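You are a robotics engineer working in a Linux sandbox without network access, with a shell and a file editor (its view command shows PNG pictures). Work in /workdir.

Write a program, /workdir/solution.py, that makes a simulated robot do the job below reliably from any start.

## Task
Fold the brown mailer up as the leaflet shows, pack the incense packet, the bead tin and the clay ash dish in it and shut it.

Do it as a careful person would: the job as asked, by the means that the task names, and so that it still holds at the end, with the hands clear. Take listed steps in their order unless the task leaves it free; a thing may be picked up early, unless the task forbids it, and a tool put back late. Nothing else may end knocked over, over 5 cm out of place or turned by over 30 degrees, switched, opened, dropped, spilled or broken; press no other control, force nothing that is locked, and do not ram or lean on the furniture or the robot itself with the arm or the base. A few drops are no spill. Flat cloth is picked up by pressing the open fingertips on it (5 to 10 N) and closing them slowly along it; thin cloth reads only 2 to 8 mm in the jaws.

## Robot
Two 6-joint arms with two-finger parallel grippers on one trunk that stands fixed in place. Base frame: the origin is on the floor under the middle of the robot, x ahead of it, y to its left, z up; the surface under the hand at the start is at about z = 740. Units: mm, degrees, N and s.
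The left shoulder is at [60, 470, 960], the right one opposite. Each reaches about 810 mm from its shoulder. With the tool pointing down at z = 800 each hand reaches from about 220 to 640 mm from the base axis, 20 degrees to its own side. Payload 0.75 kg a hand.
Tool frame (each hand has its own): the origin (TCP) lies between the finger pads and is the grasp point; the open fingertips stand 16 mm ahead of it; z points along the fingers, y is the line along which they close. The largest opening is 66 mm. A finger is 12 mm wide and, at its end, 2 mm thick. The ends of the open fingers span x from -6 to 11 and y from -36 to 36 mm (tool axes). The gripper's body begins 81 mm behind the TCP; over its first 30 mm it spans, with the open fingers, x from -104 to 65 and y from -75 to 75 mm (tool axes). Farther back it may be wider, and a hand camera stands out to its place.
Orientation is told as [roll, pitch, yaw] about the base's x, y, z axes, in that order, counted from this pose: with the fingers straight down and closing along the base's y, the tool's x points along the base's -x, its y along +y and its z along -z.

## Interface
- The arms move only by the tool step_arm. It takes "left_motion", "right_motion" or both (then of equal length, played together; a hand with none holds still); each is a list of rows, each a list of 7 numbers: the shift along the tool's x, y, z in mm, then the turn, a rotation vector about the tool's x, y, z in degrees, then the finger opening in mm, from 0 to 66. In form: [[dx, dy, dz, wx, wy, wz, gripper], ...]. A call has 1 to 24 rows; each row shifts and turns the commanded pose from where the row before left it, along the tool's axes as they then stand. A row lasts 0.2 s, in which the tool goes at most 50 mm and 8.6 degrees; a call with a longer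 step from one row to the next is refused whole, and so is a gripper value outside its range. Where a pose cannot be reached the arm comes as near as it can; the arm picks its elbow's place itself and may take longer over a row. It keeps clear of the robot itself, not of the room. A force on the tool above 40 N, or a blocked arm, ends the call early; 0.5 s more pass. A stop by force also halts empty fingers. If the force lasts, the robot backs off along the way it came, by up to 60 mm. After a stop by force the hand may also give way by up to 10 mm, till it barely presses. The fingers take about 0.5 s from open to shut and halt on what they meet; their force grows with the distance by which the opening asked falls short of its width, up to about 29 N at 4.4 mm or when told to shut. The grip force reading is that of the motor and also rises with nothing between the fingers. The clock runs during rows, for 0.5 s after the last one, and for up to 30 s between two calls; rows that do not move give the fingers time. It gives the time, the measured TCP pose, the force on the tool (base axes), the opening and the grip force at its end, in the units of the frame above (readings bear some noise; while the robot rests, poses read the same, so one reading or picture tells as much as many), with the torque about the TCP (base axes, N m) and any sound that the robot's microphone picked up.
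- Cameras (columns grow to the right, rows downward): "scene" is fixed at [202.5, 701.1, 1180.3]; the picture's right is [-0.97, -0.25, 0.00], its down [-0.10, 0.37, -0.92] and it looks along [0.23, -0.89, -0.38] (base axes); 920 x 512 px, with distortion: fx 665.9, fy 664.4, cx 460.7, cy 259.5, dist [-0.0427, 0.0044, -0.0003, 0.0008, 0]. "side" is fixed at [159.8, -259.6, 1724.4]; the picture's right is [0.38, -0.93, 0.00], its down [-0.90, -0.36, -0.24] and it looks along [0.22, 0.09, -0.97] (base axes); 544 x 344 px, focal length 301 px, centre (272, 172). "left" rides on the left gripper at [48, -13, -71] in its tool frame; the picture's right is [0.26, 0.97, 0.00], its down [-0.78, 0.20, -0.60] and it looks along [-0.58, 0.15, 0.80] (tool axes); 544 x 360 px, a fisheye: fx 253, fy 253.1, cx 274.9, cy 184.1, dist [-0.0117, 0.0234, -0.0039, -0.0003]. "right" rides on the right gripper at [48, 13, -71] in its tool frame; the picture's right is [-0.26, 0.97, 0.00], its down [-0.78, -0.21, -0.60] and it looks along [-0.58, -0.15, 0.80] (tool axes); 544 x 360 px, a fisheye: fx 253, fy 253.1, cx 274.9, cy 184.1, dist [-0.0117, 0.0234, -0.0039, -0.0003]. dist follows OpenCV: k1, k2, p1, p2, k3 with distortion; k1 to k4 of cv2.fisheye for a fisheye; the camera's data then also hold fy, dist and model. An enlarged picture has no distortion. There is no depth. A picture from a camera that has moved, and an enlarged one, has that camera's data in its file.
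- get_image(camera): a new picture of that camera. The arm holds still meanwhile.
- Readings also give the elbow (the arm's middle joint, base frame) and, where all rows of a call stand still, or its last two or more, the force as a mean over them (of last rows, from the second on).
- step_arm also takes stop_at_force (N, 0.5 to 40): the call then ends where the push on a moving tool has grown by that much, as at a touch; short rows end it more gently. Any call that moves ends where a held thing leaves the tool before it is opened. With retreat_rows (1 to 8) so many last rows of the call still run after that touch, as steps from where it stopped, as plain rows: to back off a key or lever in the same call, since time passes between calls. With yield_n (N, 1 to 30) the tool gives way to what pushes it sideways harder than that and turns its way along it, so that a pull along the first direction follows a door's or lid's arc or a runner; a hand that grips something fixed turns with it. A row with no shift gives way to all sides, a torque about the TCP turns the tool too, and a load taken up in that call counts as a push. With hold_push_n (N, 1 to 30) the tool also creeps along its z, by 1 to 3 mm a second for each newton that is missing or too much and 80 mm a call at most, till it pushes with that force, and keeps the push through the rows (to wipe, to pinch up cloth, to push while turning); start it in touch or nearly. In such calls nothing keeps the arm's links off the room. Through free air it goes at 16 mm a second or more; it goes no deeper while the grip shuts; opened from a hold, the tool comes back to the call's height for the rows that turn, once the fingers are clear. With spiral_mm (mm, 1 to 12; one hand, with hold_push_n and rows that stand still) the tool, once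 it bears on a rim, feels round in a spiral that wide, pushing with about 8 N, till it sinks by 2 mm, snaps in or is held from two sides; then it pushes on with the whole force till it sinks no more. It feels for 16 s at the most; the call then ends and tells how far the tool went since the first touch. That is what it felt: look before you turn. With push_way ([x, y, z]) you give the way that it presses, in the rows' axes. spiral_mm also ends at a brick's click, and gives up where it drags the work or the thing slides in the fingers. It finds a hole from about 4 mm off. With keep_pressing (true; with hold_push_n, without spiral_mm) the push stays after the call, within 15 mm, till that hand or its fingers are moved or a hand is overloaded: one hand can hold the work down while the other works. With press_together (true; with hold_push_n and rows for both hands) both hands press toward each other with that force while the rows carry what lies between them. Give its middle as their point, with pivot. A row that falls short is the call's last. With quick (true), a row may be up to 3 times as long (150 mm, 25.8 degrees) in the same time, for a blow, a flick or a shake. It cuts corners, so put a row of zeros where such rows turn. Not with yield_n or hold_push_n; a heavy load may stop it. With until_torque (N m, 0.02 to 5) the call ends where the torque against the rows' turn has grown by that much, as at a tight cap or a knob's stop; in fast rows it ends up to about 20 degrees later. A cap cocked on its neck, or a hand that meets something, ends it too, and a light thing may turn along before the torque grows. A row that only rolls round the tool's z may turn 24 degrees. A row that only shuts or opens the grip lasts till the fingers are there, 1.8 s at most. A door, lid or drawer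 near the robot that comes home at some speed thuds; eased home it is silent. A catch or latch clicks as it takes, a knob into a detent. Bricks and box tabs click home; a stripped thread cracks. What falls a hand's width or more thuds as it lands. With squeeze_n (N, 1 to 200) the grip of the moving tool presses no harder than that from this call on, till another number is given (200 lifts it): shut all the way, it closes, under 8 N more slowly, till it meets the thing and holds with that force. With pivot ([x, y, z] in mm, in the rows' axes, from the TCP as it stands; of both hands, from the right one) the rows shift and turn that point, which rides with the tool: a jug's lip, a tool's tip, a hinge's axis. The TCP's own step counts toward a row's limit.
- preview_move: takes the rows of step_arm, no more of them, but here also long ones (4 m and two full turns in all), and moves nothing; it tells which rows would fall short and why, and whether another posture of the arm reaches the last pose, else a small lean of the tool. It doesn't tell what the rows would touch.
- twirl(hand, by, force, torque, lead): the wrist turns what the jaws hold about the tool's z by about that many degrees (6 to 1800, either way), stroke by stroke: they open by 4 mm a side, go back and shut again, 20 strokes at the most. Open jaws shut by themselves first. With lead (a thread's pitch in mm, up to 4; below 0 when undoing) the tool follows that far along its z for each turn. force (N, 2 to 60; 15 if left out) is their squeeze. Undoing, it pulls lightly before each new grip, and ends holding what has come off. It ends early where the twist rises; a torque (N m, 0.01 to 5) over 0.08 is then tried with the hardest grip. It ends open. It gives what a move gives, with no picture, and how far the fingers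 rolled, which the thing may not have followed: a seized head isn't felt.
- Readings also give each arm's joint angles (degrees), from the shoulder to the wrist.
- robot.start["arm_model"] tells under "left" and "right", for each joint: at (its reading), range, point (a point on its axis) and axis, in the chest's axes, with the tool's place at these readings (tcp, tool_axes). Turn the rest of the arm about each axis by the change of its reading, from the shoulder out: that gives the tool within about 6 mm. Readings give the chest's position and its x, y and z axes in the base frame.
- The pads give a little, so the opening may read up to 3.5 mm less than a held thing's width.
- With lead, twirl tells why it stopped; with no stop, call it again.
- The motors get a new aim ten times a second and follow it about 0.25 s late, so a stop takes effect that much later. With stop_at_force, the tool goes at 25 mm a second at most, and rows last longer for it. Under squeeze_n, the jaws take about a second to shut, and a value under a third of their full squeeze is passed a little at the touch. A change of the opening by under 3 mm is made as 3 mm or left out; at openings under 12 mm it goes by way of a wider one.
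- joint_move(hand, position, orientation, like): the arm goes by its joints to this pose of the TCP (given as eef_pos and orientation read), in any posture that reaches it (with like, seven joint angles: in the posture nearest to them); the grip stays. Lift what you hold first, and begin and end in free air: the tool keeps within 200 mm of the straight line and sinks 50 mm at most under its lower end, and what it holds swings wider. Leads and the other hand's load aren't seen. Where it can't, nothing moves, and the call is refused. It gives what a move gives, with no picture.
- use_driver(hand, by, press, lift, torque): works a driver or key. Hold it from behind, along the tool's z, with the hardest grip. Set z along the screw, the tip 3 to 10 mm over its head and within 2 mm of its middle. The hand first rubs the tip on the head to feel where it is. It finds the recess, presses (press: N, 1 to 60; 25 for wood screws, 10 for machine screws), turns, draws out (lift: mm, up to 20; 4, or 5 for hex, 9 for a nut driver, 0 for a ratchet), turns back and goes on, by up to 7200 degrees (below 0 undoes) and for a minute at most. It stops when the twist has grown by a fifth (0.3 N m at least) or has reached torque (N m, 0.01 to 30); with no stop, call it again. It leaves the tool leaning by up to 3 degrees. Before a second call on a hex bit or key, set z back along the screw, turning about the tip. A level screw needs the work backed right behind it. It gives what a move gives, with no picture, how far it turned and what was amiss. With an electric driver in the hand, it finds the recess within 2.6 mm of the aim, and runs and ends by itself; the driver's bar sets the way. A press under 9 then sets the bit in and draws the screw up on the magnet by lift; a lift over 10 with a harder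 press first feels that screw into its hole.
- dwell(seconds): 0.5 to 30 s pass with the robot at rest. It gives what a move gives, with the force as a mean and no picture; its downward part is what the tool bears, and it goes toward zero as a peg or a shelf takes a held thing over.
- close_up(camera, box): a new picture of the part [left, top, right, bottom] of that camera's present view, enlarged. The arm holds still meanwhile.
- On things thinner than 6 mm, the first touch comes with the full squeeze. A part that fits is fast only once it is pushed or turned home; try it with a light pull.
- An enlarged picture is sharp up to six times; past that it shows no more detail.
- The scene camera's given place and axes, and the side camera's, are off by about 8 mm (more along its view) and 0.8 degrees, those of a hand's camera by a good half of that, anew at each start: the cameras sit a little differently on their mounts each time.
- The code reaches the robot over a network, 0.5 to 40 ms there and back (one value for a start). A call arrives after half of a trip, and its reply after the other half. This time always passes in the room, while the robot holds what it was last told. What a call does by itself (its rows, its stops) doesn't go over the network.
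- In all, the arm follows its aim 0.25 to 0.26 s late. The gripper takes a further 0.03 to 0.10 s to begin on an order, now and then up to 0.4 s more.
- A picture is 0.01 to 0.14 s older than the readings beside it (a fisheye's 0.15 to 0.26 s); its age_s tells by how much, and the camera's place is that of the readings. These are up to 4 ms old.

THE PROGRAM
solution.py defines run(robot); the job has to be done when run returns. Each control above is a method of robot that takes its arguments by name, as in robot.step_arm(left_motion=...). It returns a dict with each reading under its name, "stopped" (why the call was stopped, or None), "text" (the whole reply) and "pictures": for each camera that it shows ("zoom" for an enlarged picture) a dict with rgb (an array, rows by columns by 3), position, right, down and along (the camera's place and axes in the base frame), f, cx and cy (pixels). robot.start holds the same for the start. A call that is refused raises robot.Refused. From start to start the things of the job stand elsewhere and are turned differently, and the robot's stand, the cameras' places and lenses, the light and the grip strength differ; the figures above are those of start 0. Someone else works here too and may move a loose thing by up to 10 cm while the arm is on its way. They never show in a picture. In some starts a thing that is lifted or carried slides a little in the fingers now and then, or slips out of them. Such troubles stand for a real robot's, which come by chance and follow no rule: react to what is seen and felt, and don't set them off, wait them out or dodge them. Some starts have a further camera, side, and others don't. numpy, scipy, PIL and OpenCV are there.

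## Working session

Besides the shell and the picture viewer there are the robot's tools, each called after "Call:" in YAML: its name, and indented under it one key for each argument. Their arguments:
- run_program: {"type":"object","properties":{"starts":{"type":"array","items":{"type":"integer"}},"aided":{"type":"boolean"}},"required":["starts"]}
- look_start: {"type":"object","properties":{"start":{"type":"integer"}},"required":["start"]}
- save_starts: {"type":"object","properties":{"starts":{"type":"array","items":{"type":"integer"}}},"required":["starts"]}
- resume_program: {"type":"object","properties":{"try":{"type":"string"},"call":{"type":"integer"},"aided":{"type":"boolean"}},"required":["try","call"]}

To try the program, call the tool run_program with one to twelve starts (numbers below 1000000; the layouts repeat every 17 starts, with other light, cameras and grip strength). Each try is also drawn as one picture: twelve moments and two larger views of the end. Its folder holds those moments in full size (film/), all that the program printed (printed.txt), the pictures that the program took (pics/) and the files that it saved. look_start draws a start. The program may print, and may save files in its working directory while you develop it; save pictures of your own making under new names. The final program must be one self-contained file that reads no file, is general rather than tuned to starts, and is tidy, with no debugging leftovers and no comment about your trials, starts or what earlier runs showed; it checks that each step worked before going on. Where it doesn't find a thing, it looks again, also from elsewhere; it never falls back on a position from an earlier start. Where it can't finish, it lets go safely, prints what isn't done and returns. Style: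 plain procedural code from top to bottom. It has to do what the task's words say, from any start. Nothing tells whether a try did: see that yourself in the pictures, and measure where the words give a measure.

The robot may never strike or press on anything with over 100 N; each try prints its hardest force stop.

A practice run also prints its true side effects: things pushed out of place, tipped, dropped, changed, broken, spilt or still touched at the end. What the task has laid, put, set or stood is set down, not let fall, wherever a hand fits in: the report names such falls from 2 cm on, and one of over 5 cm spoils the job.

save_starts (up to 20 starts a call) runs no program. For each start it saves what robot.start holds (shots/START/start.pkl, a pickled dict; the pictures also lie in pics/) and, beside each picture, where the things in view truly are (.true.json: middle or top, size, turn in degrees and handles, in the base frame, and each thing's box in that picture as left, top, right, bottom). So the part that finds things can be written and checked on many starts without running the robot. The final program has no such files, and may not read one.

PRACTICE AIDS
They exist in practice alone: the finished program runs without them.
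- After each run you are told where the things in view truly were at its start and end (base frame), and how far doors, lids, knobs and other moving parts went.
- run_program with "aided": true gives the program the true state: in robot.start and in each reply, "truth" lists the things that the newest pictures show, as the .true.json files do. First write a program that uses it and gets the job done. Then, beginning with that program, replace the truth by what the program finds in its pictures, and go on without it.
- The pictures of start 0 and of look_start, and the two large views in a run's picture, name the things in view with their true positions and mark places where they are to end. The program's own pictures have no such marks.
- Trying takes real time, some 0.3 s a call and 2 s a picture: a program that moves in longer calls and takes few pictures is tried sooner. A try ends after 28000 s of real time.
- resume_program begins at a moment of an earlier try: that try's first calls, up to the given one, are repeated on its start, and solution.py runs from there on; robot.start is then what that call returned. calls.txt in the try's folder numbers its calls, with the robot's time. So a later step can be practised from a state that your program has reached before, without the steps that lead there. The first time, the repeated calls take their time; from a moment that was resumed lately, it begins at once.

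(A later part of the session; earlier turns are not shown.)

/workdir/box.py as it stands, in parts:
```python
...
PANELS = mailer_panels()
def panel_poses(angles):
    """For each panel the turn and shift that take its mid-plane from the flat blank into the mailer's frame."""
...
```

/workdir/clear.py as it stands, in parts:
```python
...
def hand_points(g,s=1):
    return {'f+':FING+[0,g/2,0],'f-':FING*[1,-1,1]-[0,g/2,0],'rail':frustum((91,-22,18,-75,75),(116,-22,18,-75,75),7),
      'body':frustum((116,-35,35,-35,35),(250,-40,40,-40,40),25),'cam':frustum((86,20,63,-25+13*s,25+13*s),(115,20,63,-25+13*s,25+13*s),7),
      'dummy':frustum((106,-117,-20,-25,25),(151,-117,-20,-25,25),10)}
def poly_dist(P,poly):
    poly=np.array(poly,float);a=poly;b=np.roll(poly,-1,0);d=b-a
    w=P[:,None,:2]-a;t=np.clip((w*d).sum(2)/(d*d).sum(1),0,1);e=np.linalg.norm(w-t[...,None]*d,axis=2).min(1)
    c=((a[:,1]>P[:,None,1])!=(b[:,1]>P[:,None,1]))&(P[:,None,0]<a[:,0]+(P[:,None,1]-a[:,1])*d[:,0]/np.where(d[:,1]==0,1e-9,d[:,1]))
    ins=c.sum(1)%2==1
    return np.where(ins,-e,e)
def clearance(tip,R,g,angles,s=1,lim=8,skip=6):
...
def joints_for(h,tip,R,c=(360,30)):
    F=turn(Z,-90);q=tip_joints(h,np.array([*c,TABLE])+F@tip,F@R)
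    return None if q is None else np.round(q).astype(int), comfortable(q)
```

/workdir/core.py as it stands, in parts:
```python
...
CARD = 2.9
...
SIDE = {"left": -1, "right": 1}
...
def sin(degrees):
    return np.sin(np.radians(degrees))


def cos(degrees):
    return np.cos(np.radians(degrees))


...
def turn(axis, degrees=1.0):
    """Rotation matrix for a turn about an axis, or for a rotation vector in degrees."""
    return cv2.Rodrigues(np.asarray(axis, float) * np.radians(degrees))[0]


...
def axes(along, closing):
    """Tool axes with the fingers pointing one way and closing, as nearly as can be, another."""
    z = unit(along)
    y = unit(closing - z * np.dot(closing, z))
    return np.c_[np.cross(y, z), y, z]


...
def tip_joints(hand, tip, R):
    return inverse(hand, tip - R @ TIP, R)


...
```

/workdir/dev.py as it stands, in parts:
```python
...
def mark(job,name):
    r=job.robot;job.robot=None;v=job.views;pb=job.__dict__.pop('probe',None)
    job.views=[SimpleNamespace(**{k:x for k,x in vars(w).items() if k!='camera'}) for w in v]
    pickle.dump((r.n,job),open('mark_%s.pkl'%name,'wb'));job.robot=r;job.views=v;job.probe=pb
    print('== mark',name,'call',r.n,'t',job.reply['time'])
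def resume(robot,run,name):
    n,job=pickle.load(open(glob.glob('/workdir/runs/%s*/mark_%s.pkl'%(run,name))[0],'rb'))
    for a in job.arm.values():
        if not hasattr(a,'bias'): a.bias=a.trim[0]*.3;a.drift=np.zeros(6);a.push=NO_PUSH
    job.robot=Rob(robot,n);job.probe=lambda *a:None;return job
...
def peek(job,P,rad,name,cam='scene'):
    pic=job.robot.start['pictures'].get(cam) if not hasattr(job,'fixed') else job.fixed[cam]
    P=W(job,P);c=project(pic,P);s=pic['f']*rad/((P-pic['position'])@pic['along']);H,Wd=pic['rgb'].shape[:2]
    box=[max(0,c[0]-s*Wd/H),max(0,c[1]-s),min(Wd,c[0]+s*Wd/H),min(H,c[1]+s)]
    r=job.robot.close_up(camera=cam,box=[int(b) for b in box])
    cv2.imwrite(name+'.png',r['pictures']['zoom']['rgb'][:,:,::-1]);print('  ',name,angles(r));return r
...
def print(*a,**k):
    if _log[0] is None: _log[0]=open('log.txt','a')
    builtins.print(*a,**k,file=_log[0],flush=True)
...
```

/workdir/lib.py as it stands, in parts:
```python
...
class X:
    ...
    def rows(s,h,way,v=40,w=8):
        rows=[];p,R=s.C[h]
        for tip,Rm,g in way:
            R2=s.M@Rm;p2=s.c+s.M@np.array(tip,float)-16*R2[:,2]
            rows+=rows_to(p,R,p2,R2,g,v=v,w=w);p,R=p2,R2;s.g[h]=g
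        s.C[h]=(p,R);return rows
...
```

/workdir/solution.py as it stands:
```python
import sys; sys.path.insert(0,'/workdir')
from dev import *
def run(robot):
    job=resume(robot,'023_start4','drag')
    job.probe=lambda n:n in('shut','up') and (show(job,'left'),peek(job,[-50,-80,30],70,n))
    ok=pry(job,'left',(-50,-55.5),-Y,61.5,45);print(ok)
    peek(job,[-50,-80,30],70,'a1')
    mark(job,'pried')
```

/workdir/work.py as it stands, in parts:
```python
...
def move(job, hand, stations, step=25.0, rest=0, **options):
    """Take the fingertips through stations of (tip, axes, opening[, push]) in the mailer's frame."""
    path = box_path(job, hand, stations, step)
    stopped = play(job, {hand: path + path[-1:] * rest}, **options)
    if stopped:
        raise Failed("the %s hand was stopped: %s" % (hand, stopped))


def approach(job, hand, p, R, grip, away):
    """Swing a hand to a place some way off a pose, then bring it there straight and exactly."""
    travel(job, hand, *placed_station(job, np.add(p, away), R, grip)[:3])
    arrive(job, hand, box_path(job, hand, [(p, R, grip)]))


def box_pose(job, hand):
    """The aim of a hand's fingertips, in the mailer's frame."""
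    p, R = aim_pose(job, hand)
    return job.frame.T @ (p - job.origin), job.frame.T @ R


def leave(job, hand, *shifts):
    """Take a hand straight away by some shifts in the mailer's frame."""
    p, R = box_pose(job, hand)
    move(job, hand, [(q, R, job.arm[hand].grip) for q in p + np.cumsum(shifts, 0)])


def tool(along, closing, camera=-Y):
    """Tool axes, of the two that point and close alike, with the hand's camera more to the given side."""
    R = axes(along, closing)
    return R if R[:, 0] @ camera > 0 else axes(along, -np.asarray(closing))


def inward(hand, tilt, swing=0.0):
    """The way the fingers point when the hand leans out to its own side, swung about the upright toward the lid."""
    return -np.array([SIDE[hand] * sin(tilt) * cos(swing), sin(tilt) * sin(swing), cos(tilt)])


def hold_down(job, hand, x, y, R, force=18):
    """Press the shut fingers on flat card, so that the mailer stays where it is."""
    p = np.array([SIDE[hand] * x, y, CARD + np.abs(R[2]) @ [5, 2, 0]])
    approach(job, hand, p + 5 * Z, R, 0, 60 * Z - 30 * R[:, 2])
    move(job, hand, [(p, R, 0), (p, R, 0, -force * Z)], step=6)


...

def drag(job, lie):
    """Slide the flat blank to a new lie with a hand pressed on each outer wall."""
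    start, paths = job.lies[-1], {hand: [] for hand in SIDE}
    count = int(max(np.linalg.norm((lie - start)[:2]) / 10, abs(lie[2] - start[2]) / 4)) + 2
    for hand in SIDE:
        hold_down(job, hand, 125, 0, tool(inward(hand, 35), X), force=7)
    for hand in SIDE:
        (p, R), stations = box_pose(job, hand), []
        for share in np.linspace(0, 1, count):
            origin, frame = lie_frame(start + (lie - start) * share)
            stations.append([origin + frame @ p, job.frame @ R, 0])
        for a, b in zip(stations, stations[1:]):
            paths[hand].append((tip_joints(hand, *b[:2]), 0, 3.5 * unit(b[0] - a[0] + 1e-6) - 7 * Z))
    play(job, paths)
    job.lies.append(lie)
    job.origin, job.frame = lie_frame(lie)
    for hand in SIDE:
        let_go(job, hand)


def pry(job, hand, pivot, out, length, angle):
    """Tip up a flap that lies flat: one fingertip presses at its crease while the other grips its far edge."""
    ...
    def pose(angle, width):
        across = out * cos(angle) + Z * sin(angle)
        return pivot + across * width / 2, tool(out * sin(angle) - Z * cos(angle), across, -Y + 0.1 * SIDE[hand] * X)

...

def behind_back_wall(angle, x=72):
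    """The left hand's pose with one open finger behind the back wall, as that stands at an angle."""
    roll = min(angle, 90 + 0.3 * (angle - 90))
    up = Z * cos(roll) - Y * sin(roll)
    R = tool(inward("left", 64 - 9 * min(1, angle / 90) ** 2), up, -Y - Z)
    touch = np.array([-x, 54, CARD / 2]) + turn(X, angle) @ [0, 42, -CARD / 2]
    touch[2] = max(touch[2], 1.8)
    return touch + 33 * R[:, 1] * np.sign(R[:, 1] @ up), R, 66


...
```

```bash
cd /workdir && ls runs | tail -20; ls pics start0 start0/pics; ls runs/030*; cat runs/030*/log.txt; cat shots/0/pics/*scene.true.json | head -c 5000
```

```text
012_start13
013_start13
014_start13
015_start13
016_start13
017_start13
018_start13
019_start13
020_start13
021_start13
022_start13
023_start4
023_start8
024_start4
025_start4
026_start4
027_start4
028_start4
029_start4
030_start4
pics:

start0:
pics

start0/pics:
000_left.json
000_left.png
000_right.json
000_right.png
000_scene.json
000_scene.png
000_side.json
000_side.png
a1.png
calls.txt
film
film.png
log.txt
mark_pried.pkl
pics
printed.txt
shut.png
solution.py
trace.pkl
up.png
 l aim [-50.  -86.2   1.8] at [-51.1 -86.5   1.2] rot 0.6 F [-1.6 -1.6 22. ] g 60.8 7.8
   shut  [([372.0, 20.0, 742.0], -88.0, 0)]
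 l aim [-50.  -77.   24.4] at [-50.  -76.8  24.6] rot 1.9 F [-7.2 -6.1 27.5] g 60.5 8.6
   up fw=46.2 [([372.0, 20.0, 741.0], -88.0, 0)]
True
   a1 fw=17.8 [([388.0, 22.0, 765.0], -87.0, 5)]
== mark pried call 76 t 113.2
{"time_s": 0.0, "things": [{"name": "brown mailer", "centre": [348.0, -112.0, 741.0], "size": [186.0, 108.0, 3.0], "yaw": -73.0, "tilt": 0, "foot_top_z": [740.0, 743.0], "box": [466, 296, 560, 362]}, {"name": "incense packet", "centre": [291.0, -353.0, 749.0], "size": [70.0, 44.0, 18.0], "yaw": -23.0, "tilt": 0, "foot_top_z": [740.0, 758.0], "box": [544, 249, 593, 275]}, {"name": "brown mailer inside", "top": [352.0, -111.0, 743.0], "size": [142.0, 81.0], "yaw": -73.0}, {"name": "bead tin", "centre": [506.0, 200.0, 749.0], "size": [50.0, 50.0, 18.0], "yaw": -76.0, "tilt": 0, "foot_top_z": [740.0, 758.0], "box": [276, 419, 326, 462]}, {"name": "clay ash dish", "centre": [519.0, -359.0, 748.0], "size": [50.0, 48.0, 17.0], "yaw": -7.0, "tilt": 0, "foot_top_z": [740.0, 757.0], "box": [426, 239, 454, 257]}, {"name": "clay bough", "centre": [425.0, -505.0, 784.0], "size": [154.0, 22.0, 44.0], "yaw": 0.0, "tilt": 0, "foot_top_z": [762.0, 806.0], "box": [469, 194, 548, 222]}, {"name": "clay trunk", "centre": [370.0, -563.0, 810.0], "size": [30.0, 20.0, 124.0], "yaw": -90.0, "tilt": 0, "foot_top_z": [748.0, 871.0], "box": [534, 159, 547, 215]}, {"name": "clay wreath", "centre": [467.0, -563.0, 809.0], "size": [76.0, 22.0, 95.0], "yaw": 0.0, "tilt": 0, "foot_top_z": [762.0, 857.0], "box": [477, 163, 512, 209]}, {"name": "brown mailer left wall top", "centre": [300.0, 41.0, 741.0], "moves": "turns", "axis": [0.95, 0.3, 0.0], "pivot": [301.0, 37.0, 741.0], "now": 0.0, "shut_open": [90.0, 0.0], "box": [481, 387, 568, 393]}, {"name": "brown mailer left back ear", "centre":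 [394.0, 22.0, 741.0], "handles": [[385.0, 38.0, 741.0]], "moves": "turns", "axis": [0.95, 0.3, 0.0], "pivot": [403.0, 0.0, 741.0], "now": 0.0, "shut_open": [90.0, 0.0], "box": [426, 360, 474, 384]}, {"name": "brown mailer left outer wall", "centre": [310.0, 7.0, 741.0], "moves": "turns", "axis": [0.95, 0.3, 0.0], "pivot": [320.0, -23.0, 741.0], "now": -0.0, "shut_open": [90.0, 0.0], "box": [474, 359, 571, 391]}, {"name": "brown mailer left inner wall", "centre": [290.0, 73.0, 741.0], "handles": [[283.0, 96.0, 741.0]], "moves": "turns", "axis": [0.95, 0.3, 0.0], "pivot": [299.0, 44.0, 741.0], "now": 0.0, "shut_open": [90.0, 0.0], "box": [481, 390, 576, 427]}, {"name": "pegged painting block", "centre": [425.0, -535.0, 756.0], "size": [110.0, 190.0, 32.0], "yaw": -90.0, "tilt": 0, "foot_top_z": [740.0, 772.0], "box": [457, 204, 562, 239]}, {"name": "brown mailer right inner wall", "centre": [406.0, -297.0, 741.0], "handles": [[413.0, -319.0, 741.0]], "moves": "turns", "axis": [-0.95, -0.3, 0.0], "pivot": [396.0, -268.0, 741.0], "now": 0.0, "shut_open": [90.0, 0.0], "box": [465, 263, 528, 280]}, {"name": "brown mailer left lid wing", "centre": [478.0, 39.0, 741.0], "handles": [[481.0, 64.0, 741.0]], "moves": "turns", "axis": [0.95, 0.3, 0.0], "pivot": [483.0, 16.0, 741.0], "now": 0.0, "shut_open": [90.0, 0.0], "box": [348, 358, 423, 385]}, {"name": "brown mailer left front ear", "centre": [234.0, -28.0, 741.0], "handles": [[232.0, -10.0, 741.0]], "moves": "turns", "axis": [0.95, 0.3, 0.0], "pivot": [239.0, -52.0, 741.0], "now": -0.0, "shut_open": [90.0, 0.0], "box": [561, 356, 610, 381]}]}
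```

View /workdir/start0/pics/000_scene.png

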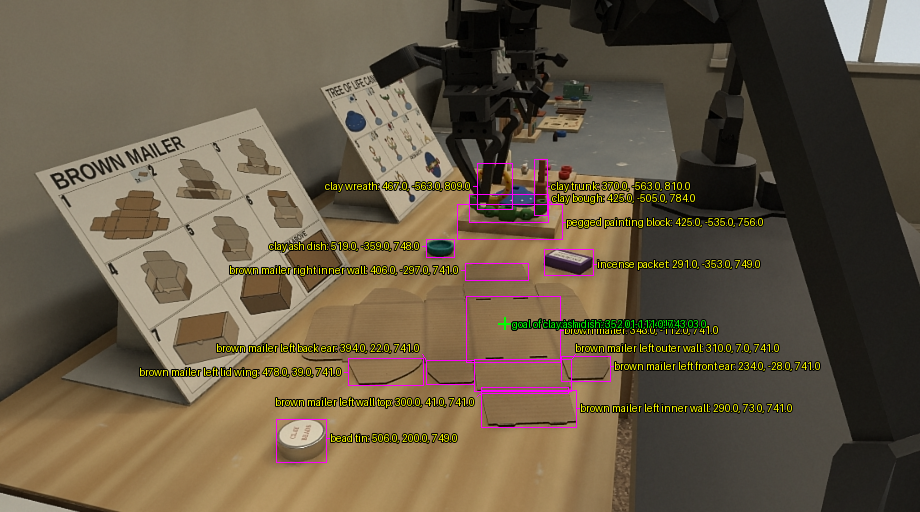

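```bash
cd /workdir && grep -h SHORT runs/*/log.txt runs/*/printed.txt | sort | uniq | head -20; python3 -c "
import pickle
s=pickle.load(open('shots/0/start.pkl','rb'));print(s.keys());print(s['text'][:1500])"; cat runs/030*/calls.txt | tail -15 | cut -c1-200
```

```text
dict_keys(['stopped', 'text', 'time', 'left_eef_pos', 'left_orientation', 'left_wrist_force', 'left_wrist_torque', 'left_opening', 'left_grip_force', 'left_joint angles', 'left_elbow', 'right_eef_pos', 'right_orientation', 'right_wrist_force', 'right_wrist_torque', 'right_opening', 'right_grip_force', 'right_joint angles', 'right_elbow', 'chest position', 'chest axes', 'pictures', 'arm_model'])
time: 0.0
left_eef_pos: [350.3, 41.8, 994.7]
left_orientation: [1.1, 0.7, -0.2]
left_wrist_force: [0.1, 0.0, -0.4]
left_wrist_torque: [-0.02, 0.01, -0.01]
left_opening: 66.0
left_grip_force: 0.1
left_joint angles: [55.9, 35.6, 0.0, 49.6, 0.0, 96.1, 55.6]
left_elbow: [185.3, 285.0, 1168.9]
right_eef_pos: [376.6, -412.2, 991.0]
right_orientation: [-0.3, 1.0, 0.0]
right_wrist_force: [0.5, 0.1, 0.0]
right_wrist_torque: [0.0, -0.01, 0.02]
right_opening: 66.0
right_grip_force: 0.0
right_joint angles: [10.4, -4.8, 0.0, 108.9, -0.1, 76.9, 10.4]
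right_elbow: [94.1, -464.0, 1264.2]
chest position: [0.1, 0.0, 960.0]
chest axes: [[1.0, 0.0, 0.0], [0.0, 1.0, 0.0], [0.0, 0.0, 1.0]]
62 93.2 s get_image
63 96.6 s step_arm
64 99.7 s step_arm
65 100.8 s step_arm
66 101.6 s step_arm
67 102.3 s step_arm
68 103.1 s step_arm
69 105.0 s step_arm
70 106.8 s step_arm
71 106.8 s close_up
72 109.8 s step_arm
73 109.8 s close_up
74 112.2 s step_arm
75 113.2 s step_arm
76 113.2 s close_up
```

```bash
cd /workdir && cat runs/023_start4/solution.py; cat runs/023_start4/log.txt; cat mont.py; sed -n 1,60p plot.py
```

```text
import sys; sys.path.insert(0,'/workdir')
from dev import *
def run(robot):
    robot=Rob(robot);job=new_job(robot);job.fixed=robot.start['pictures']
    job.lies=[truth_lie(robot.start)];job.origin,job.frame=lie_frame(job.lies[0])
    park(job,'left','right')
    for h in SIDE: survey(job,h)
    calibrate(job);print('lie',job.lies)
    mark(job,'cal')
    drag(job,np.array([max(355,job.lies[0][0]),25,-90.]))
    park(job,'left','right');truth_show(job)
    refind(job)
    mark(job,'drag')
lie [array([372.2, -68.4, -77.1])]
== mark cal call 35 t 54.2
  T   [([373.0, 20.0, 742.0], -88.0, 0)]
True
True
True
True
lie [372.5  18.1 -88.7]
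== mark drag call 63 t 96.6
#!/usr/bin/env python3
"""mont.py out cols height gamma files... : tile pictures"""
import sys,cv2,numpy as np,os
def mont(out,cols,H,gam,ims,names=None):
    T=[]
    for k,im in enumerate(ims):
        if isinstance(im,str):
            n=os.path.basename(im)[:-4]; im=cv2.imread(im)
        else: n=names[k] if names else ''
        im=np.clip((im/255.)**gam*255,0,255).astype(np.uint8)
        im=cv2.resize(im,(int(im.shape[1]*H/im.shape[0]),H),interpolation=cv2.INTER_AREA if H<im.shape[0] else cv2.INTER_CUBIC)
        cv2.putText(im,n,(4,14),0,.5,(0,255,255),1); T.append(im)
    rows=[np.hstack(T[i:i+cols]) for i in range(0,len(T),cols)]
    W=max(r.shape[1] for r in rows)
    cv2.imwrite(out,np.vstack([np.pad(r,((0,0),(0,W-r.shape[1]),(0,0))) for r in rows]))
if __name__=='__main__': mont(sys.argv[1],int(sys.argv[2]),int(sys.argv[3]),float(sys.argv[4]),sys.argv[5:])
import numpy as np,cv2
def plot(series,w=500,h=330,title=''):
    im=np.full((h,w,3),255,np.uint8);A=np.concatenate([np.c_[x,y] for x,y in series]);lo,hi=A.min(0),A.max(0);hi=np.maximum(hi,lo+1e-6)
    T=lambda x,y:(int(30+(x-lo[0])/(hi[0]-lo[0])*(w-40)),int(h-20-(y-lo[1])/(hi[1]-lo[1])*(h-40)))
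    for k,(x,y) in enumerate(series):
        c=[(200,0,0),(0,0,220),(0,150,0),(0,140,200),(150,0,150),(0,0,0)][k%6]
        P=[T(a,b) for a,b in zip(x,y)]
        for a,b in zip(P,P[1:]): cv2.line(im,a,b,c,1,cv2.LINE_AA)
        for a in P: cv2.circle(im,a,2,c,-1)
    cv2.putText(im,'%s x %.2f..%.2f y %.2f..%.2f'%(title,lo[0],hi[0],lo[1],hi[1]),(4,12),0,.45,(0,0,0),1)
    return im
```

```bash
cd /workdir && grep -rh -i "short\|reach" runs/*/log.txt runs/*/printed.txt runs/*/calls.txt | cut -c1-300 | sort | uniq | head -20
```

```text
['stopped', 'text', 'every row is in reach', 'pictures']
['stopped', 'text', 'left hand would fall short', 'pictures']
cam near 150 left hand would fall short: row 14, 15, 16 (row 14: the arm would meet the robot's body; short by 6.0 mm and 0.0 degrees; no clear posture reaches the last pose from here; it does with the tool turned by [-11.0, 11.0, 0.0] degrees about the base axes)
cam near 50 every row is in reach
closing -x 150 left hand would fall short: row 13, 14, 15, 16 (row 13: the arm would meet the robot's body; short by 5.0 mm and 0.0 degrees; no clear posture reaches the last pose from here)
closing -x 50 left hand would fall short: row 13, 14, 15, 16 (row 13: the arm would meet the robot's body; short by 5.0 mm and 0.0 degrees; no clear posture reaches the last pose from here)
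closing x 150 left hand would fall short: row 13, 14, 15, 16 (row 13: the arm would meet the robot's body; short by 5.0 mm and 0.0 degrees; no clear posture reaches the last pose from here)
closing x 50 left hand would fall short: row 13, 14, 15, 16 (row 13: the arm would meet the robot's body; short by 5.0 mm and 0.0 degrees; no clear posture reaches the last pose from here)
closing x lean away 15 150 left hand would fall short: row 15, 16 (row 15: the arm would meet the robot's body; short by 7.0 mm and 0.0 degrees; no clear posture reaches the last pose from here)
closing x lean away 15 50 left hand would fall short: row 15, 16 (row 15: the arm would meet the robot's body; short by 7.0 mm and 0.0 degrees; no clear posture reaches the last pose from here)
every row is in reach
{'stopped': None, 'text': 'every row is in reach', 'every row is in reach': '', 'truth': [{'name': 'brown mailer', 'centre': [313.0, -116.0, 741.0], 'size': [186.0, 108.0, 3.0], 'yaw': -90.0, 'tilt': 0, 'foot_top_z': [740.0, 743.0]}, {'name': 'incense packet', 'centre': [515.0, -301.0, 749.0], 'size
```

```bash
cd /workdir && cat > t1.py <<'E'
from work import *
from clear import *
np.set_printoptions(precision=0,suppress=True)
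for a in range(25,146,12):
    p,R,g=behind_back_wall(a)
    print(a,p,R[:,0].round(1),joints_for('left',p,R),clearance(p,R,g,{'front':88,'back':a},-1))
for cam in (X,-X):
  R=tool(inward('right',40),Y,cam);p=np.array([55,-28,6.])
  print(joints_for('right',p,R),clearance(p,R,0,{'front':88,'back':140}),clearance(p,R,0,{'front':140,'back':30}))
for p,t in (([145,0,4],35),([100,0,4],35),([110,-10,4],45),([70,0,4],35),([80,0,4],45)):
  R=tool(inward('right',t),X);p=np.array(p,float)
  print(p,joints_for('right',p,R),clearance(p,R,0,{'front':88,'back':140}),clearance(p,R,0,{'front':140,'back':30}))
E
python3 t1.py
```

```text
25 [-59.  77.  44.] [-0. -1. -0.] (array([ 26,  45, 100,  95,  53, -78]), np.True_) ['f+/back -12(d8)', 'f+/left back ear -23(d31)', 'f+/left wing 5(d36)']
37 [-60.  67.  48.] [-0. -1. -1.] (array([ 27,  43, 103,  96,  52, -92]), np.True_) ['f+/back -12(d8)', 'f+/lid 6(d18)', 'f+/left back ear -21(d23)', 'f+/left wing 1(d41)']
49 [-62.  56.  50.] [-0. -1. -1.] (array([  28,   41,  106,   96,   51, -105]), np.True_) ['f+/back -12(d8)', 'f+/lid 5(d18)', 'f+/left back ear -19(d23)', 'f+/left wing -4(d39)']
61 [-65.  46.  50.] [-0. -0. -1.] (array([  29,   39,  109,   96,   50, -117]), np.True_) ['f+/back -13(d8)', 'f+/lid 3(d18)', 'f+/left back ear -18(d31)', 'f+/left wing -8(d31)']
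73 [-68.  36.  48.] [-0. -0. -1.] (array([  30,   38,  111,   96,   48, -128]), np.True_) ['f+/back -13(d8)', 'f+/lid 1(d21)', 'f+/left back ear -16(d16)', 'f+/left wing -12(d39)', 'rail/left wing 4(d91)']
85 [-71.  26.  45.] [-1. -0. -1.] (array([  30,   36,  113,   96,   46, -138]), np.True_) ['f+/back -13(d8)', 'f+/lid -0(d21)', 'f+/left back ear -14(d16)', 'f+/left wing -16(d23)', 'rail/left wing -1(d91)']
97 [-73.  17.  43.] [-1.  0. -1.] (array([  31,   36,  115,   97,   45, -145]), np.True_) ['f+/back -13(d8)', 'f+/lid 2(d18)', 'f+/left back ear -14(d16)', 'f+/left wing 3(d23)', 'rail/left wing -2(d91)', 'dummy/left wing 2(d106)']
109 [-74.   9.  39.] [-1.  0. -1.] (array([  32,   35,  117,   99,   45, -150]), np.True_) ['f+/back -10(d8)', 'f+/lid 6(d18)', 'f+/left back ear -6(d16)', 'f+/left wing 7(d21)', 'f-/left front ear 3(d59)', 'rail/left wing -1(d91)']
121 [-75.   1.  35.] [-1.  0. -1.] (array([  32,   36,  118,  101,   45, -156]), np.True_) ['f+/back -10(d8)', 'f+/left back ear -1(d16)', 'f-/front 6(d31)', 'f-/left front ear -12(d44)', 'rail/left wing 1(d91)']
133 [-75.  -6.  28.] [-1.  0. -1.] (array([  33,   36,  119,  104,   45, -161]), np.True_) ['f+/back -7(d8)', 'f+/left back ear -1(d16)', 'f-/front 2(d23)', 'f-/left front ear -24(d26)', 'f-/left wing 5(d91)', 'rail/left wing 4(d91)']
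145 [-76. -12.  20.] [-1.  0. -1.] (array([  33,   37,  120,  106,   45, -167]), np.True_) ['f+/back -7(d8)', 'f+/left back ear -1(d16)', 'f-/front -5(d13)', 'f-/left front ear -19(d16)', 'f-/left wing -20(d66)']
(array([  49,   39,  105,   82,   25, -115]), np.True_) ['f+/front -12(d52)', 'f+/lid -10(d59)', 'f+/right front ear -24(d52)', 'f+/right wing -22(d66)', 'f-/back 7(d52)', 'f-/lid -15(d41)', 'f-/right back ear 5(d62)', 'f-/right wing -22(d52)', 'rail/right wing -15(d91)', 'body/right wing 6(d116)', 'cam/right front ear 4(d86)', 'cam/right wing -0(d100)', 'dummy/right wing 5(d106)'] ['f+/front -31(d8)', 'f+/right front ear -10(d36)', 'f-/front -31(d13)', 'f-/right front ear -17(d36)']
(array([ 48,  39, 106,  84,  26,  63]), np.True_) ['f+/back 7(d52)', 'f+/lid -15(d41)', 'f+/right back ear 5(d62)', 'f+/right wing -22(d52)', 'f-/front -12(d52)', 'f-/lid -10(d59)', 'f-/right front ear -24(d52)', 'f-/right wing -22(d66)', 'rail/right wing -18(d91)', 'body/right wing 6(d116)', 'cam/right wing 2(d86)', 'dummy/right wing 3(d106)'] ['f+/front -31(d13)', 'f+/right front ear -17(d36)', 'f-/front -31(d8)', 'f-/right front ear -10(d36)']
[145.   0.   4.] (array([ 37,  35, 113,  72,  29, -27]), np.True_) [] []
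[100.   0.   4.] (array([ 42,  38, 106,  67,  27, -16]), np.True_) ['f+/right back ear -11(d26)', 'f+/right wing -20(d44)', 'f-/right back ear -10(d34)', 'cam/right wing -1(d86)'] ['f+/right front ear -11(d26)', 'f-/right front ear -10(d34)']
[110. -10.   4.] (array([ 39,  38, 113,  95,  33, -47]), np.True_) ['f+/right back ear 3(d31)', 'f+/right wing -2(d62)', 'f-/right back ear 7(d39)'] ['f+/right front ear -16(d21)', 'f-/right front ear -11(d28)']
[70.  0.  4.] (array([ 45,  40, 100,  62,  27,  -9]), np.True_) ['f+/back -13(d26)', 'f+/lid -6(d36)', 'f+/right back ear -4(d36)', 'f+/right wing -22(d54)', 'f-/back -2(d34)', 'f-/right back ear -17(d36)', 'f-/right wing -14(d54)', 'rail/right wing 7(d91)', 'cam/lid 6(d86)', 'cam/right wing -6(d86)'] ['f+/front -13(d26)', 'f+/right front ear -4(d36)', 'f-/front -2(d34)', 'f-/right front ear -17(d36)']
[80.  0.  4.] (array([ 41,  41, 106,  91,  32, -40]), np.True_) ['f+/back -2(d28)', 'f+/right back ear -15(d31)', 'f+/right wing -23(d39)', 'f-/right back ear -16(d36)', 'f-/right wing 8(d83)', 'cam/right wing -8(d86)'] ['f+/front -2(d28)', 'f+/right front ear -15(d31)', 'f-/right front ear -16(d36)']
```

```bash
cd /workdir && cat >> clear.py <<'E'
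from scipy.spatial import cKDTree
_cache={}
def cloud(tip,R,g,s=1,skip=0):
    k=(round(g),s,skip)
    if k not in _cache:
        P=np.concatenate(list(hand_points(g,s).values()));_cache[k]=P[-P[:,2]>=skip][::2]
    return _cache[k]@R.T+tip
def box_cloud(angles,step=4,only=None):
    out=[]
    for n,(Rp,p) in panel_poses(angles).items():
        if only and not only(n): continue
        o=np.array(PANELS[n][3],float);lo,hi=o.min(0),o.max(0)
        G=np.stack(np.meshgrid(np.linspace(lo[0],hi[0],int((hi[0]-lo[0])/step)+2),np.linspace(lo[1],hi[1],int((hi[1]-lo[1])/step)+2)),-1).reshape(-1,2)
        G=G[poly_dist(G,o)<0.1]
        out.append(np.c_[G,np.zeros(len(G))]@Rp.T+p)
    return np.concatenate(out)
def tree(*clouds):
    P=np.concatenate(clouds);P=P[np.unique(np.round(P/3),axis=0,return_index=True)[1]]
    return cKDTree(P)
def gap(T,P): return T.query(P,distance_upper_bound=80)[0].min()
E
cat > t1.py <<'E'
from work import *
from clear import *
np.set_printoptions(precision=0,suppress=True)
def lifted(beta,phi):
    P=box_cloud({'front':phi},only=lambda n:not any(w in n for w in('back','lid','flap','wing')))
    return (P-[0,54,1.45])@turn(X,-beta).T+[0,54,1.45]
T=tree(*[lifted(b,p) for b,p in((60,45),(80,45),(95,50),(95,35))])
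def Lpose(b,f,x=-50,tilt=25):
    a=b+f;r=35
    y=54-108*cos(b)-r*cos(a);z=108*sin(b)+r*sin(a)
    return np.array([x,y+33,z]),tool(inward('left',tilt),Y,X)
for b,f in((0,17),(30,40),(60,45),(95,45)):
    for cam in (X,-X):
        p,R=Lpose(b,f);R=tool(R[:,2],Y,cam);print(b,p,joints_for('left',p,R,(355,20)),joints_for('left',p,R,(380,20)))
TL=tree(*[cloud(*Lpose(b,45),66,-1) for b in(60,80,95)])
res=[]
for tilt in(25,35,45):
  for sw in(0,20,40,60):
    for spin in range(0,360,30):
      R=axes(inward('right',tilt,sw),turn(Z,spin)@X);p=np.array([78,108,6.])
      if not all(joints_for('right',p,R,c)[1] for c in((355,20),(380,20))): continue
      P=cloud(p,R,0,1,25)
      res.append((min(gap(T,P),gap(TL,P)-20,P[(P-p)@R[:,2]<-60][:,2].min()),tilt,sw,spin,gap(T,P),gap(TL,P),joints_for('right',p,R)[0]))
for r in sorted(res,key=lambda r:-r[0])[:10]: print(r)
E
python3 t1.py
```

```text
0 [-50. -54.  10.] (array([ 52,  32, 111,  43,  23, 104]), np.True_) (array([ 49,  34, 107,  40,  25, 104]), np.True_)
0 [-50. -54.  10.] (array([ 52,  32, 110,  41,  23, -74]), np.True_) (array([ 50,  34, 106,  39,  26, -74]), np.True_)
30 [-50. -19.  87.] (array([ 48,  24, 104,  29,  36, 117]), np.True_) (array([ 45,  27, 100,  28,  38, 115]), np.True_)
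30 [-50. -19.  87.] (array([ 48,  25, 103,  28,  36, -62]), np.True_) (array([ 46,  27,  99,  28,  39, -64]), np.True_)
60 [-50.  42. 127.] (array([ 42,  27,  90,  25,  48, 118]), np.True_) (array([ 40,  30,  85,  25,  51, 117]), np.True_)
60 [-50.  42. 127.] (array([ 43,  27,  89,  25,  48, -61]), np.True_) (array([ 41,  31,  84,  24,  51, -62]), np.True_)
95 [-50. 123. 130.] (array([ 36,  38,  70,  24,  59, 116]), np.True_) (array([ 35,  43,  61,  23,  63, 116]), np.True_)
95 [-50. 123. 130.] (array([ 37,  39,  68,  23,  59, -63]), np.True_) (array([ 35,  44,  60,  23,  63, -63]), np.True_)
(np.float64(9.075467340479504), 45, 20, 210, np.float64(9.075467340479504), np.float64(inf), array([ 31,  59,  63,  53,  60, -32]))
(np.float64(5.897443616232079), 45, 20, 180, np.float64(5.897443616232079), np.float64(inf), array([31, 59, 64, 53, 60,  9]))
(np.float64(2.3113942472133364), 35, 20, 180, np.float64(2.3113942472133364), np.float64(inf), array([34, 58, 62, 41, 58, 17]))
(np.float64(1.8866124929012709), 25, 20, 210, np.float64(1.8866124929012709), np.float64(inf), array([37, 58, 58, 28, 60, -7]))
(np.float64(1.7307966052392798), 35, 0, 180, np.float64(1.7307966052392798), np.float64(inf), array([36, 50, 77, 46, 40,  3]))
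(np.float64(1.5875785856120144), 45, 20, 270, np.float64(1.5875785856120144), np.float64(inf), array([ 31,  59,  64,  53,  60, -94]))
(np.float64(1.5301451449002879), 25, 0, 180, np.float64(1.5301451449002879), np.float64(inf), array([39, 52, 70, 28, 45, 22]))
(np.float64(1.4360451834411545), 45, 20, 300, np.float64(1.4360451834411545), np.float64(inf), array([  31,   59,   65,   53,   60, -115]))
(np.float64(1.4097530405192424), 45, 20, 330, np.float64(1.4097530405192424), np.float64(inf), array([  31,   58,   65,   54,   60, -139]))
(np.float64(1.366155613246997), 45, 0, 180, np.float64(1.366155613246997), np.float64(inf), array([ 33,  51,  82,  67,  40, -18]))
```

```bash
cd /workdir && sed -i 's/((60,45),(80,45),(95,50),(95,35))/((50,45),(72,50),(72,35))/; s/for b in(60,80,95)/for b in(0,30,50,72)/; s/\[78,108,6.\]/[72,100,6.]/' t1.py && cat >> t1.py <<'E'
print('pinch')
def ear(a,psi,x,r):
    rad=turn(X,a)@Y;n=turn(X,a)@Z
    return np.array([-x,54,1.45])+r*rad,tool(X*sin(psi)-rad*cos(psi),n,-X-rad)
for psi,x,r in((35,112,25),(45,105,30),(55,100,30),(65,90,32)):
  for a in(50,70,90,115,142):
    p,R=ear(a,psi,x,r)
    g=60 if a==50 else 3
    print(psi,a,joints_for('left',p,R,(355,20))[0],[c for c in clearance(p,R,g,{'front':88,'back':a if a>50 else 37},-1,lim=12) if 'back ear' not in c or c[0]!='f'])
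E
python3 t1.py | tail -32
```

```text
95 [-50. 123. 130.] (array([ 37,  39,  68,  23,  59, -63]), np.True_) (array([ 35,  44,  60,  23,  63, -63]), np.True_)
(np.float64(32.460381466104295), 35, 20, 210, np.float64(32.460381466104295), np.float64(inf), array([ 35,  57,  63,  41,  57, -19]))
(np.float64(31.79030421682778), 25, 20, 210, np.float64(31.79030421682778), np.float64(inf), array([38, 57, 59, 28, 59, -6]))
(np.float64(26.439329371065238), 45, 20, 240, np.float64(27.491216907227937), np.float64(inf), array([ 32,  58,  65,  54,  59, -68]))
(np.float64(25.906286380626003), 35, 20, 180, np.float64(25.906286380626003), np.float64(inf), array([35, 57, 63, 41, 57, 17]))
(np.float64(23.305275046236183), 35, 20, 150, np.float64(23.305275046236183), np.float64(inf), array([35, 57, 64, 41, 57, 48]))
(np.float64(22.079192283218035), 25, 20, 180, np.float64(22.079192283218035), np.float64(inf), array([38, 57, 59, 28, 59, 26]))
(np.float64(21.554443402651028), 45, 20, 270, np.float64(23.742282095464773), np.float64(inf), array([ 32,  58,  66,  54,  59, -94]))
(np.float64(20.994040551157205), 35, 20, 240, np.float64(20.994040551157205), np.float64(inf), array([ 35,  57,  63,  41,  57, -53]))
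(np.float64(19.345921572200922), 25, 20, 150, np.float64(19.345921572200922), np.float64(inf), array([38, 57, 60, 28, 58, 57]))
(np.float64(19.117711358482797), 25, 0, 210, np.float64(19.117711358482797), np.float64(inf), array([ 40,  51,  71,  27,  45, -10]))
pinch
35 50 [ 24  57  69  49  80 -73] ['f+/table -1', 'f+/left wing 3(d83)', 'rail/left wing 10(d91)', 'dummy/left wing 5(d106)']
35 70 [ 27  44  89  49  58 -87] ['f+/left wing 1(d83)', 'f-/left wing 1(d83)', 'rail/left wing 10(d91)', 'dummy/lid 11(d106)', 'dummy/flap -1(d106)']
35 90 [  32   34  106   59   35 -107] ['f+/left wing 1(d83)', 'f-/left wing 1(d83)', 'rail/left wing 10(d91)', 'dummy/lid 11(d106)', 'dummy/flap -1(d106)']
35 115 [ 39  30 122 134  18 171] ['f+/left wing 1(d83)', 'f-/left wing 1(d83)', 'rail/left wing 10(d91)', 'dummy/lid 11(d106)', 'dummy/flap -1(d106)']
35 142 [  49   38  131 -172   49  112] ['f+/left wing 1(d83)', 'f-/left front ear -1(d87)', 'f-/left wing 1(d83)', 'rail/table -3', 'rail/left front ear 7(d91)', 'rail/left wing 10(d91)', 'cam/table 8', 'dummy/lid 11(d106)', 'dummy/flap -1(d106)']
45 50 [ 23  56  76  59  76 -80] ['f+/left wing 6(d74)', 'dummy/left wing 9(d106)']
45 70 [ 25  44  93  62  57 -99] ['f+/left wing 5(d62)', 'f-/left wing 5(d62)']
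45 90 [  29   36  108   78   39 -126] ['f+/left wing 5(d62)', 'f-/left wing 5(d62)']
45 115 [ 36  32 124 130  31 171] ['f+/left wing 5(d62)', 'f-/left wing 5(d62)']
45 142 [ 44  40 132 171  56 120] ['f+/left wing 5(d62)', 'f-/left front ear 5(d83)', 'f-/left wing 5(d62)', 'rail/table -7', 'rail/left inner -2(d91)', 'cam/table -0', 'cam/left inner -20(d86)']
55 50 [ 21  55  83  70  73 -90] ['f+/table -5', 'rail/table 5']
55 70 [  23   46   97   76   59 -112] ['f+/back 12(d8)', 'f-/back 12(d8)']
55 90 [  27   39  110   92   47 -141] ['f+/back 12(d8)', 'f-/back 12(d8)']
55 115 [ 32  37 123 126  45 170] ['f+/back 12(d8)', 'f-/back 12(d8)', 'cam/table 11']
55 142 [ 38  44 129 155  63 126] ['f+/back 12(d8)', 'f-/back 12(d8)', 'f-/left top -3(d57)', 'f-/left inner -7(d59)', 'rail/table -16', 'rail/left inner -20(d91)', 'cam/table -11', 'cam/left inner -30(d86)']
65 50 [ 21  56  87  82  72 -99] ['f+/table -13', 'rail/table -5', 'cam/table 2']
65 70 [  23   49   99   88   63 -122] ['f+/back 4(d8)', 'f-/back 4(d8)', 'cam/table 8']
65 90 [  25   44  109  101   56 -151] ['f+/back 4(d8)', 'f-/back 4(d8)']
65 115 [ 29  43 120 123  57 169] ['f+/back 4(d8)', 'f-/back 4(d8)', 'cam/table -4', 'cam/left inner -29(d86)']
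65 142 [ 34  48 125 142  69 130] ['f+/back 4(d8)', 'f-/table -4', 'f-/back 4(d8)', 'f-/left outer -26(d41)', 'f-/left top -3(d62)', 'f-/left inner -21(d70)', 'rail/table -24', 'rail/left inner -28(d91)', 'body/table 4', 'cam/table -22', 'cam/left inner -30(d86)']
```

```bash
cd /workdir && python3 -c "
import pickle
s=pickle.load(open('shots/0/start.pkl','rb'));print([j['range'] for j in s['arm_model']['left']['joints']] if 'joints' in s['arm_model']['left'] else s['arm_model']['left'])"
cat >> clear.py <<'E'
def depth_cloud(g,s):
    k=('d',round(g/2),s)
    if k not in _cache:
        H=hand_points(round(g/2)*2,s);_cache[k]=(np.concatenate(list(H.values()))[::2],np.concatenate([[n]*len(v) for n,v in H.items()])[::2])
    return _cache[k]
def margin(T,tip,R,g,s,contact=None,want=14,slope=.22,why=False):
    """smallest ratio of clearance to what is wanted; near the contact less is wanted"""
    P,N=depth_cloud(g,s);Wd=P@R.T+tip
    d=np.minimum(T.query(Wd,distance_upper_bound=40)[0]-1.4,Wd[:,2]-1.5)
    need=np.full(len(P),float(want))
    if contact is not None:
        r=np.linalg.norm(Wd-contact,axis=1);need=np.where(r<14,-1,np.minimum(want,slope*r))
    m=np.where(need>0,d/np.maximum(need,1e-3),9);k=m.argmin()
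    return (m[k],str(N[k]),round(-P[k,2]),Wd[k].round()) if why else m[k]
def comfort(h,tip,R,cs=((355,20),(385,40),(350,0))):
    F=turn(Z,-90);w=9
    for c in cs:
        q=tip_joints(h,np.array([*c,TABLE])+F@tip,F@R)
        if q is None: return -1
        w=min(w,(70-q[1])/10,(q[2]-35)/15,(q[4]-10)/12,(170-abs(q[5]))/15,(140-abs(q[3]))/15)
    P=depth_cloud(66,SIDE[h])[0]@R.T+tip
    return min(w,(355+P[:,1].min()-150)/20)
def search(f,x0,sc,n=500,seed=0):
    r=np.random.default_rng(seed);x=np.array(x0,float);b=f(x)
    for k in range(n):
        y=x+r.normal(size=len(x))*sc*(1.05-k/n)*r.choice([.3,1])
        v=f(y)
        if v>b: x,b=y,v
    return x,b
E
cat > t1.py <<'E'
from work import *
from clear import *
np.set_printoptions(precision=0,suppress=True)
def pose(a,x):
    tilt,sw,roll,g,cx,r=x
    g=np.clip(g,10,66);cx=np.clip(cx,60,78);r=np.clip(r,40,52)
    up=turn(X,roll)@Z
    R=tool(inward('left',tilt,sw),up,-Y-Z)
    c=np.array([-cx,54,1.45])+turn(X,a)@[0,r,-1.45]
    return c+g/2*R[:,1]*np.sign(R[:,1]@up),R,g,c
for fr in(88,25):
  x=[60,10,35,66,75,50]
  for a in(30,50,70,90,110,128,144):
    T=tree(box_cloud({'front':fr,'back':a},3))
    def f(x):
        p,R,g,c=pose(a,x);return min(margin(T,p,R,g,-1,c,slope=.15),comfort('left',p,R),1.3)
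    x,b=search(f,x,np.array([10,15,15,10,5,5]))
    p,R,g,c=pose(a,x)
    print(fr,a,x,'%.2f'%b,margin(T,p,R,g,-1,c,slope=.15,why=True)[1:],joints_for('left',p,R)[0])
E
time python3 t1.py
```

```text
{'at': [55.88, 35.61, 0.0, 49.64, 0.0, 96.13, 55.58], 'range': [[-175.0, 175.0], [-104.0, 70.0], [0.0, 0.0], [2.0, 178.0], [-175.0, 175.0], [-105.0, 126.0], [-175.0, 175.0]], 'point': [[60.0, 470.0, -48.1], [60.0, 470.0, 0.0], [60.0, 470.0, 0.0], [185.1, 285.3, 209.2], [297.0, 120.3, 225.8], [352.9, 37.8, 234.1], [351.4, 39.9, 129.4]], 'axis': [[0.0, 0.0, -1.0], [0.8278, 0.561, 0.0], [0.0, 0.0, 0.0], [0.8278, 0.561, 0.0], [-0.559, 0.825, -0.0828], [0.8278, 0.561, 0.0], [0.0135, -0.0199, 0.9997]], 'slides': [False, False, False, False, False, False, False], 'tcp': [350.2, 41.8, 34.4], 'tool_axes': [[-0.9999, 0.0042, 0.0128], [0.0045, 0.9998, 0.0199], [-0.0127, 0.0199, -0.9997]]}
88 30 [66. -8. 27. 65. 81. 49.] 1.01 ('f+', 13, array([-92., 108.,  28.])) [ 27  43 106 108  52 -87]
88 50 [ 69. -13.  51.  56.  82.  46.] 0.92 ('f+', 34, array([-110.,   98.,   55.])) [  29   41  114  121   54 -123]
88 70 [80. 21. 66. 63. 71. 51.] 1.30 ('rail', 91, array([-153.,   93.,   95.])) [  21   54   90   84   81 -115]
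88 90 [80. 22. 79. 63. 70. 53.] 1.30 ('f+', 13, array([-85.,  59.,  46.])) [  22   53   94   84   82 -131]
88 110 [ 64.  42. 113.  79.  85.  67.] 1.30 ('cam', 86, array([-201.,   64.,   24.])) [  24   52   83   59   84 -145]
88 128 [ 61.  46. 116.  82.  88.  65.] 1.30 ('cam', 86, array([-199.,   59.,   21.])) [  25   52   84   56   83 -146]
88 144 [ 54.  59. 123.  82.  81.  72.] 1.30 ('f-', 31, array([-153.,   11.,   35.])) [  29   53   76   45   87 -142]
25 30 [66. -8. 27. 65. 81. 49.] 1.01 ('f+', 13, array([-92., 108.,  28.])) [ 27  43 106 108  52 -87]
25 50 [ 69. -13.  51.  56.  82.  46.] 0.92 ('f+', 34, array([-110.,   98.,   55.])) [  29   41  114  121   54 -123]
25 70 [80. 21. 66. 63. 71. 51.] 1.30 ('rail', 91, array([-153.,   93.,   95.])) [  21   54   90   84   81 -115]
25 90 [80. 22. 79. 63. 70. 53.] 1.30 ('f+', 13, array([-85.,  59.,  46.])) [  22   53   94   84   82 -131]
25 110 [ 64.  42. 113.  79.  85.  67.] 1.30 ('cam', 86, array([-201.,   64.,   24.])) [  24   52   83   59   84 -145]
25 128 [ 61.  46. 116.  82.  88.  65.] 1.30 ('cam', 86, array([-199.,   59.,   21.])) [  25   52   84   56   83 -146]
25 144 [ 54.  59. 123.  82.  81.  72.] 1.30 ('f-', 31, array([-153.,   11.,   35.])) [  29   53   76   45   87 -142]
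real	0m31.962s
user	0m32.059s
sys	0m0.055s
```

```bash
cd /workdir && python3 - <<'E'
s=open('work.py').read()
a=s.index('def hold_down');b=s.index('def drag')
s=s[:a]+'''def hold_down(job, hand, x, y, R, force=20, grip=0):
    """Press the fingertips on flat card, so that the mailer stays where it is."""
    p = np.array([SIDE[hand] * x, y, CARD + np.abs(R[2]) @ [5, 2, 0]])
    approach(job, hand, p + 5 * Z, R, grip, 60 * Z - 30 * R[:, 2])
    move(job, hand, [(p, R, grip), (p, R, grip, -force * Z)], step=6)


def let_go(job, hand):
    (p, R), grip = box_pose(job, hand), job.arm[hand].grip
    move(job, hand, [(p, R, grip), (p + 8 * Z, R, grip)], step=6)
    leave(job, hand, 40 * Z - 50 * R[:, 2])


'''+s[b:]
a=s.index('def behind_back_wall')
s=s[:a]+'''def between(keys, value):
    """The row of a table that belongs to a value of its first column, read between the rows."""
    keys = np.array(keys, float)
    return [np.interp(value, keys[:, 0], column) for column in keys.T[1:]]


def finger_at(point, R, facing, grip=66):
    """The pose in which the tip of one open finger is at a point, with its inner face turned a given way."""
    return point + grip / 2 * R[:, 1] * np.sign(R[:, 1] @ facing), R, grip


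def swing(job, hand, pose, first, last, step=12):
    move(job, hand, [pose(a) for a in np.linspace(first, last, int(abs(last - first) / 6) + 2)], step=step)


def behind_back_wall(angle):
    """The left hand's pose with one open finger behind the back wall, as that stands at an angle."""
    tilt, swung, roll = between([(30, 66, -8, 27), (50, 69, -3, 48), (70, 70, 12, 66), (90, 69, 25, 84),
                                 (110, 64, 40, 104), (144, 55, 55, 123)], angle)
    facing = turn(X, roll) @ Z
    touch = np.array([-74, 54, CARD / 2]) + turn(X, angle) @ [0, 50, -CARD / 2]
    return finger_at(touch, tool(inward("left", tilt, swung), facing, -Y - Z), facing)


def behind_front_wall(angle, lift=0.0, x=-40):
    """The left hand's pose with one open finger carrying the front wall, the base tipped up by lift."""
    lean = angle + lift
    way = np.array([0, -cos(lean), sin(lean)])
    crease = np.array([x, 54 - 108 * cos(lift), CARD / 2 + 108 * sin(lift)]) + CARD / 2 * np.cross(X, way)
    if lean < 90:
        touch = crease + 63 * way - np.interp(lean, [15, 50, 90], [12, 25, 15 + lift / 4]) * Z
    else:
        touch = crease + (48 - lift / 4) * way
    return finger_at(touch, tool(inward("left", lift / 4), Y, X), Y)
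'''
s=s.replace('-Y + 0.1 * SIDE[hand] * X','-Y - 0.1 * SIDE[hand] * X')
open('work.py','w').write(s)
E
cat > solution.py <<'E'
import sys; sys.path.insert(0,'/workdir')
from dev import *
def run(robot):
    job=resume(robot,'023_start4','drag')
    hold_down(job,'right',72,100,axes(inward('right',35,15),turn(Z,200)@X))
    ok=pry(job,'left',(-40,-58.5),-Y,58.5,50);print(ok)
    peek(job,[0,0,50],110,'a1')
    mark(job,'pried')
    pose=lambda b:behind_front_wall(np.interp(b,[0,12,70],[18,32,45]),b)
    p,R,g=pose(0)
    approach(job,'left',p-8*Y,R,g,50*Z)
    peek(job,[0,0,50],110,'a2')
    swing(job,'left',pose,0,30);peek(job,[0,0,50],130,'a3')
    swing(job,'left',pose,30,72);peek(job,[0,0,70],130,'a4')
    swing(job,'left',pose,72,30);peek(job,[0,0,70],130,'a5')
    let_go(job,'right');peek(job,[0,0,70],130,'a6')
    mark(job,'lifted')
E
```

```text
(no output)
```

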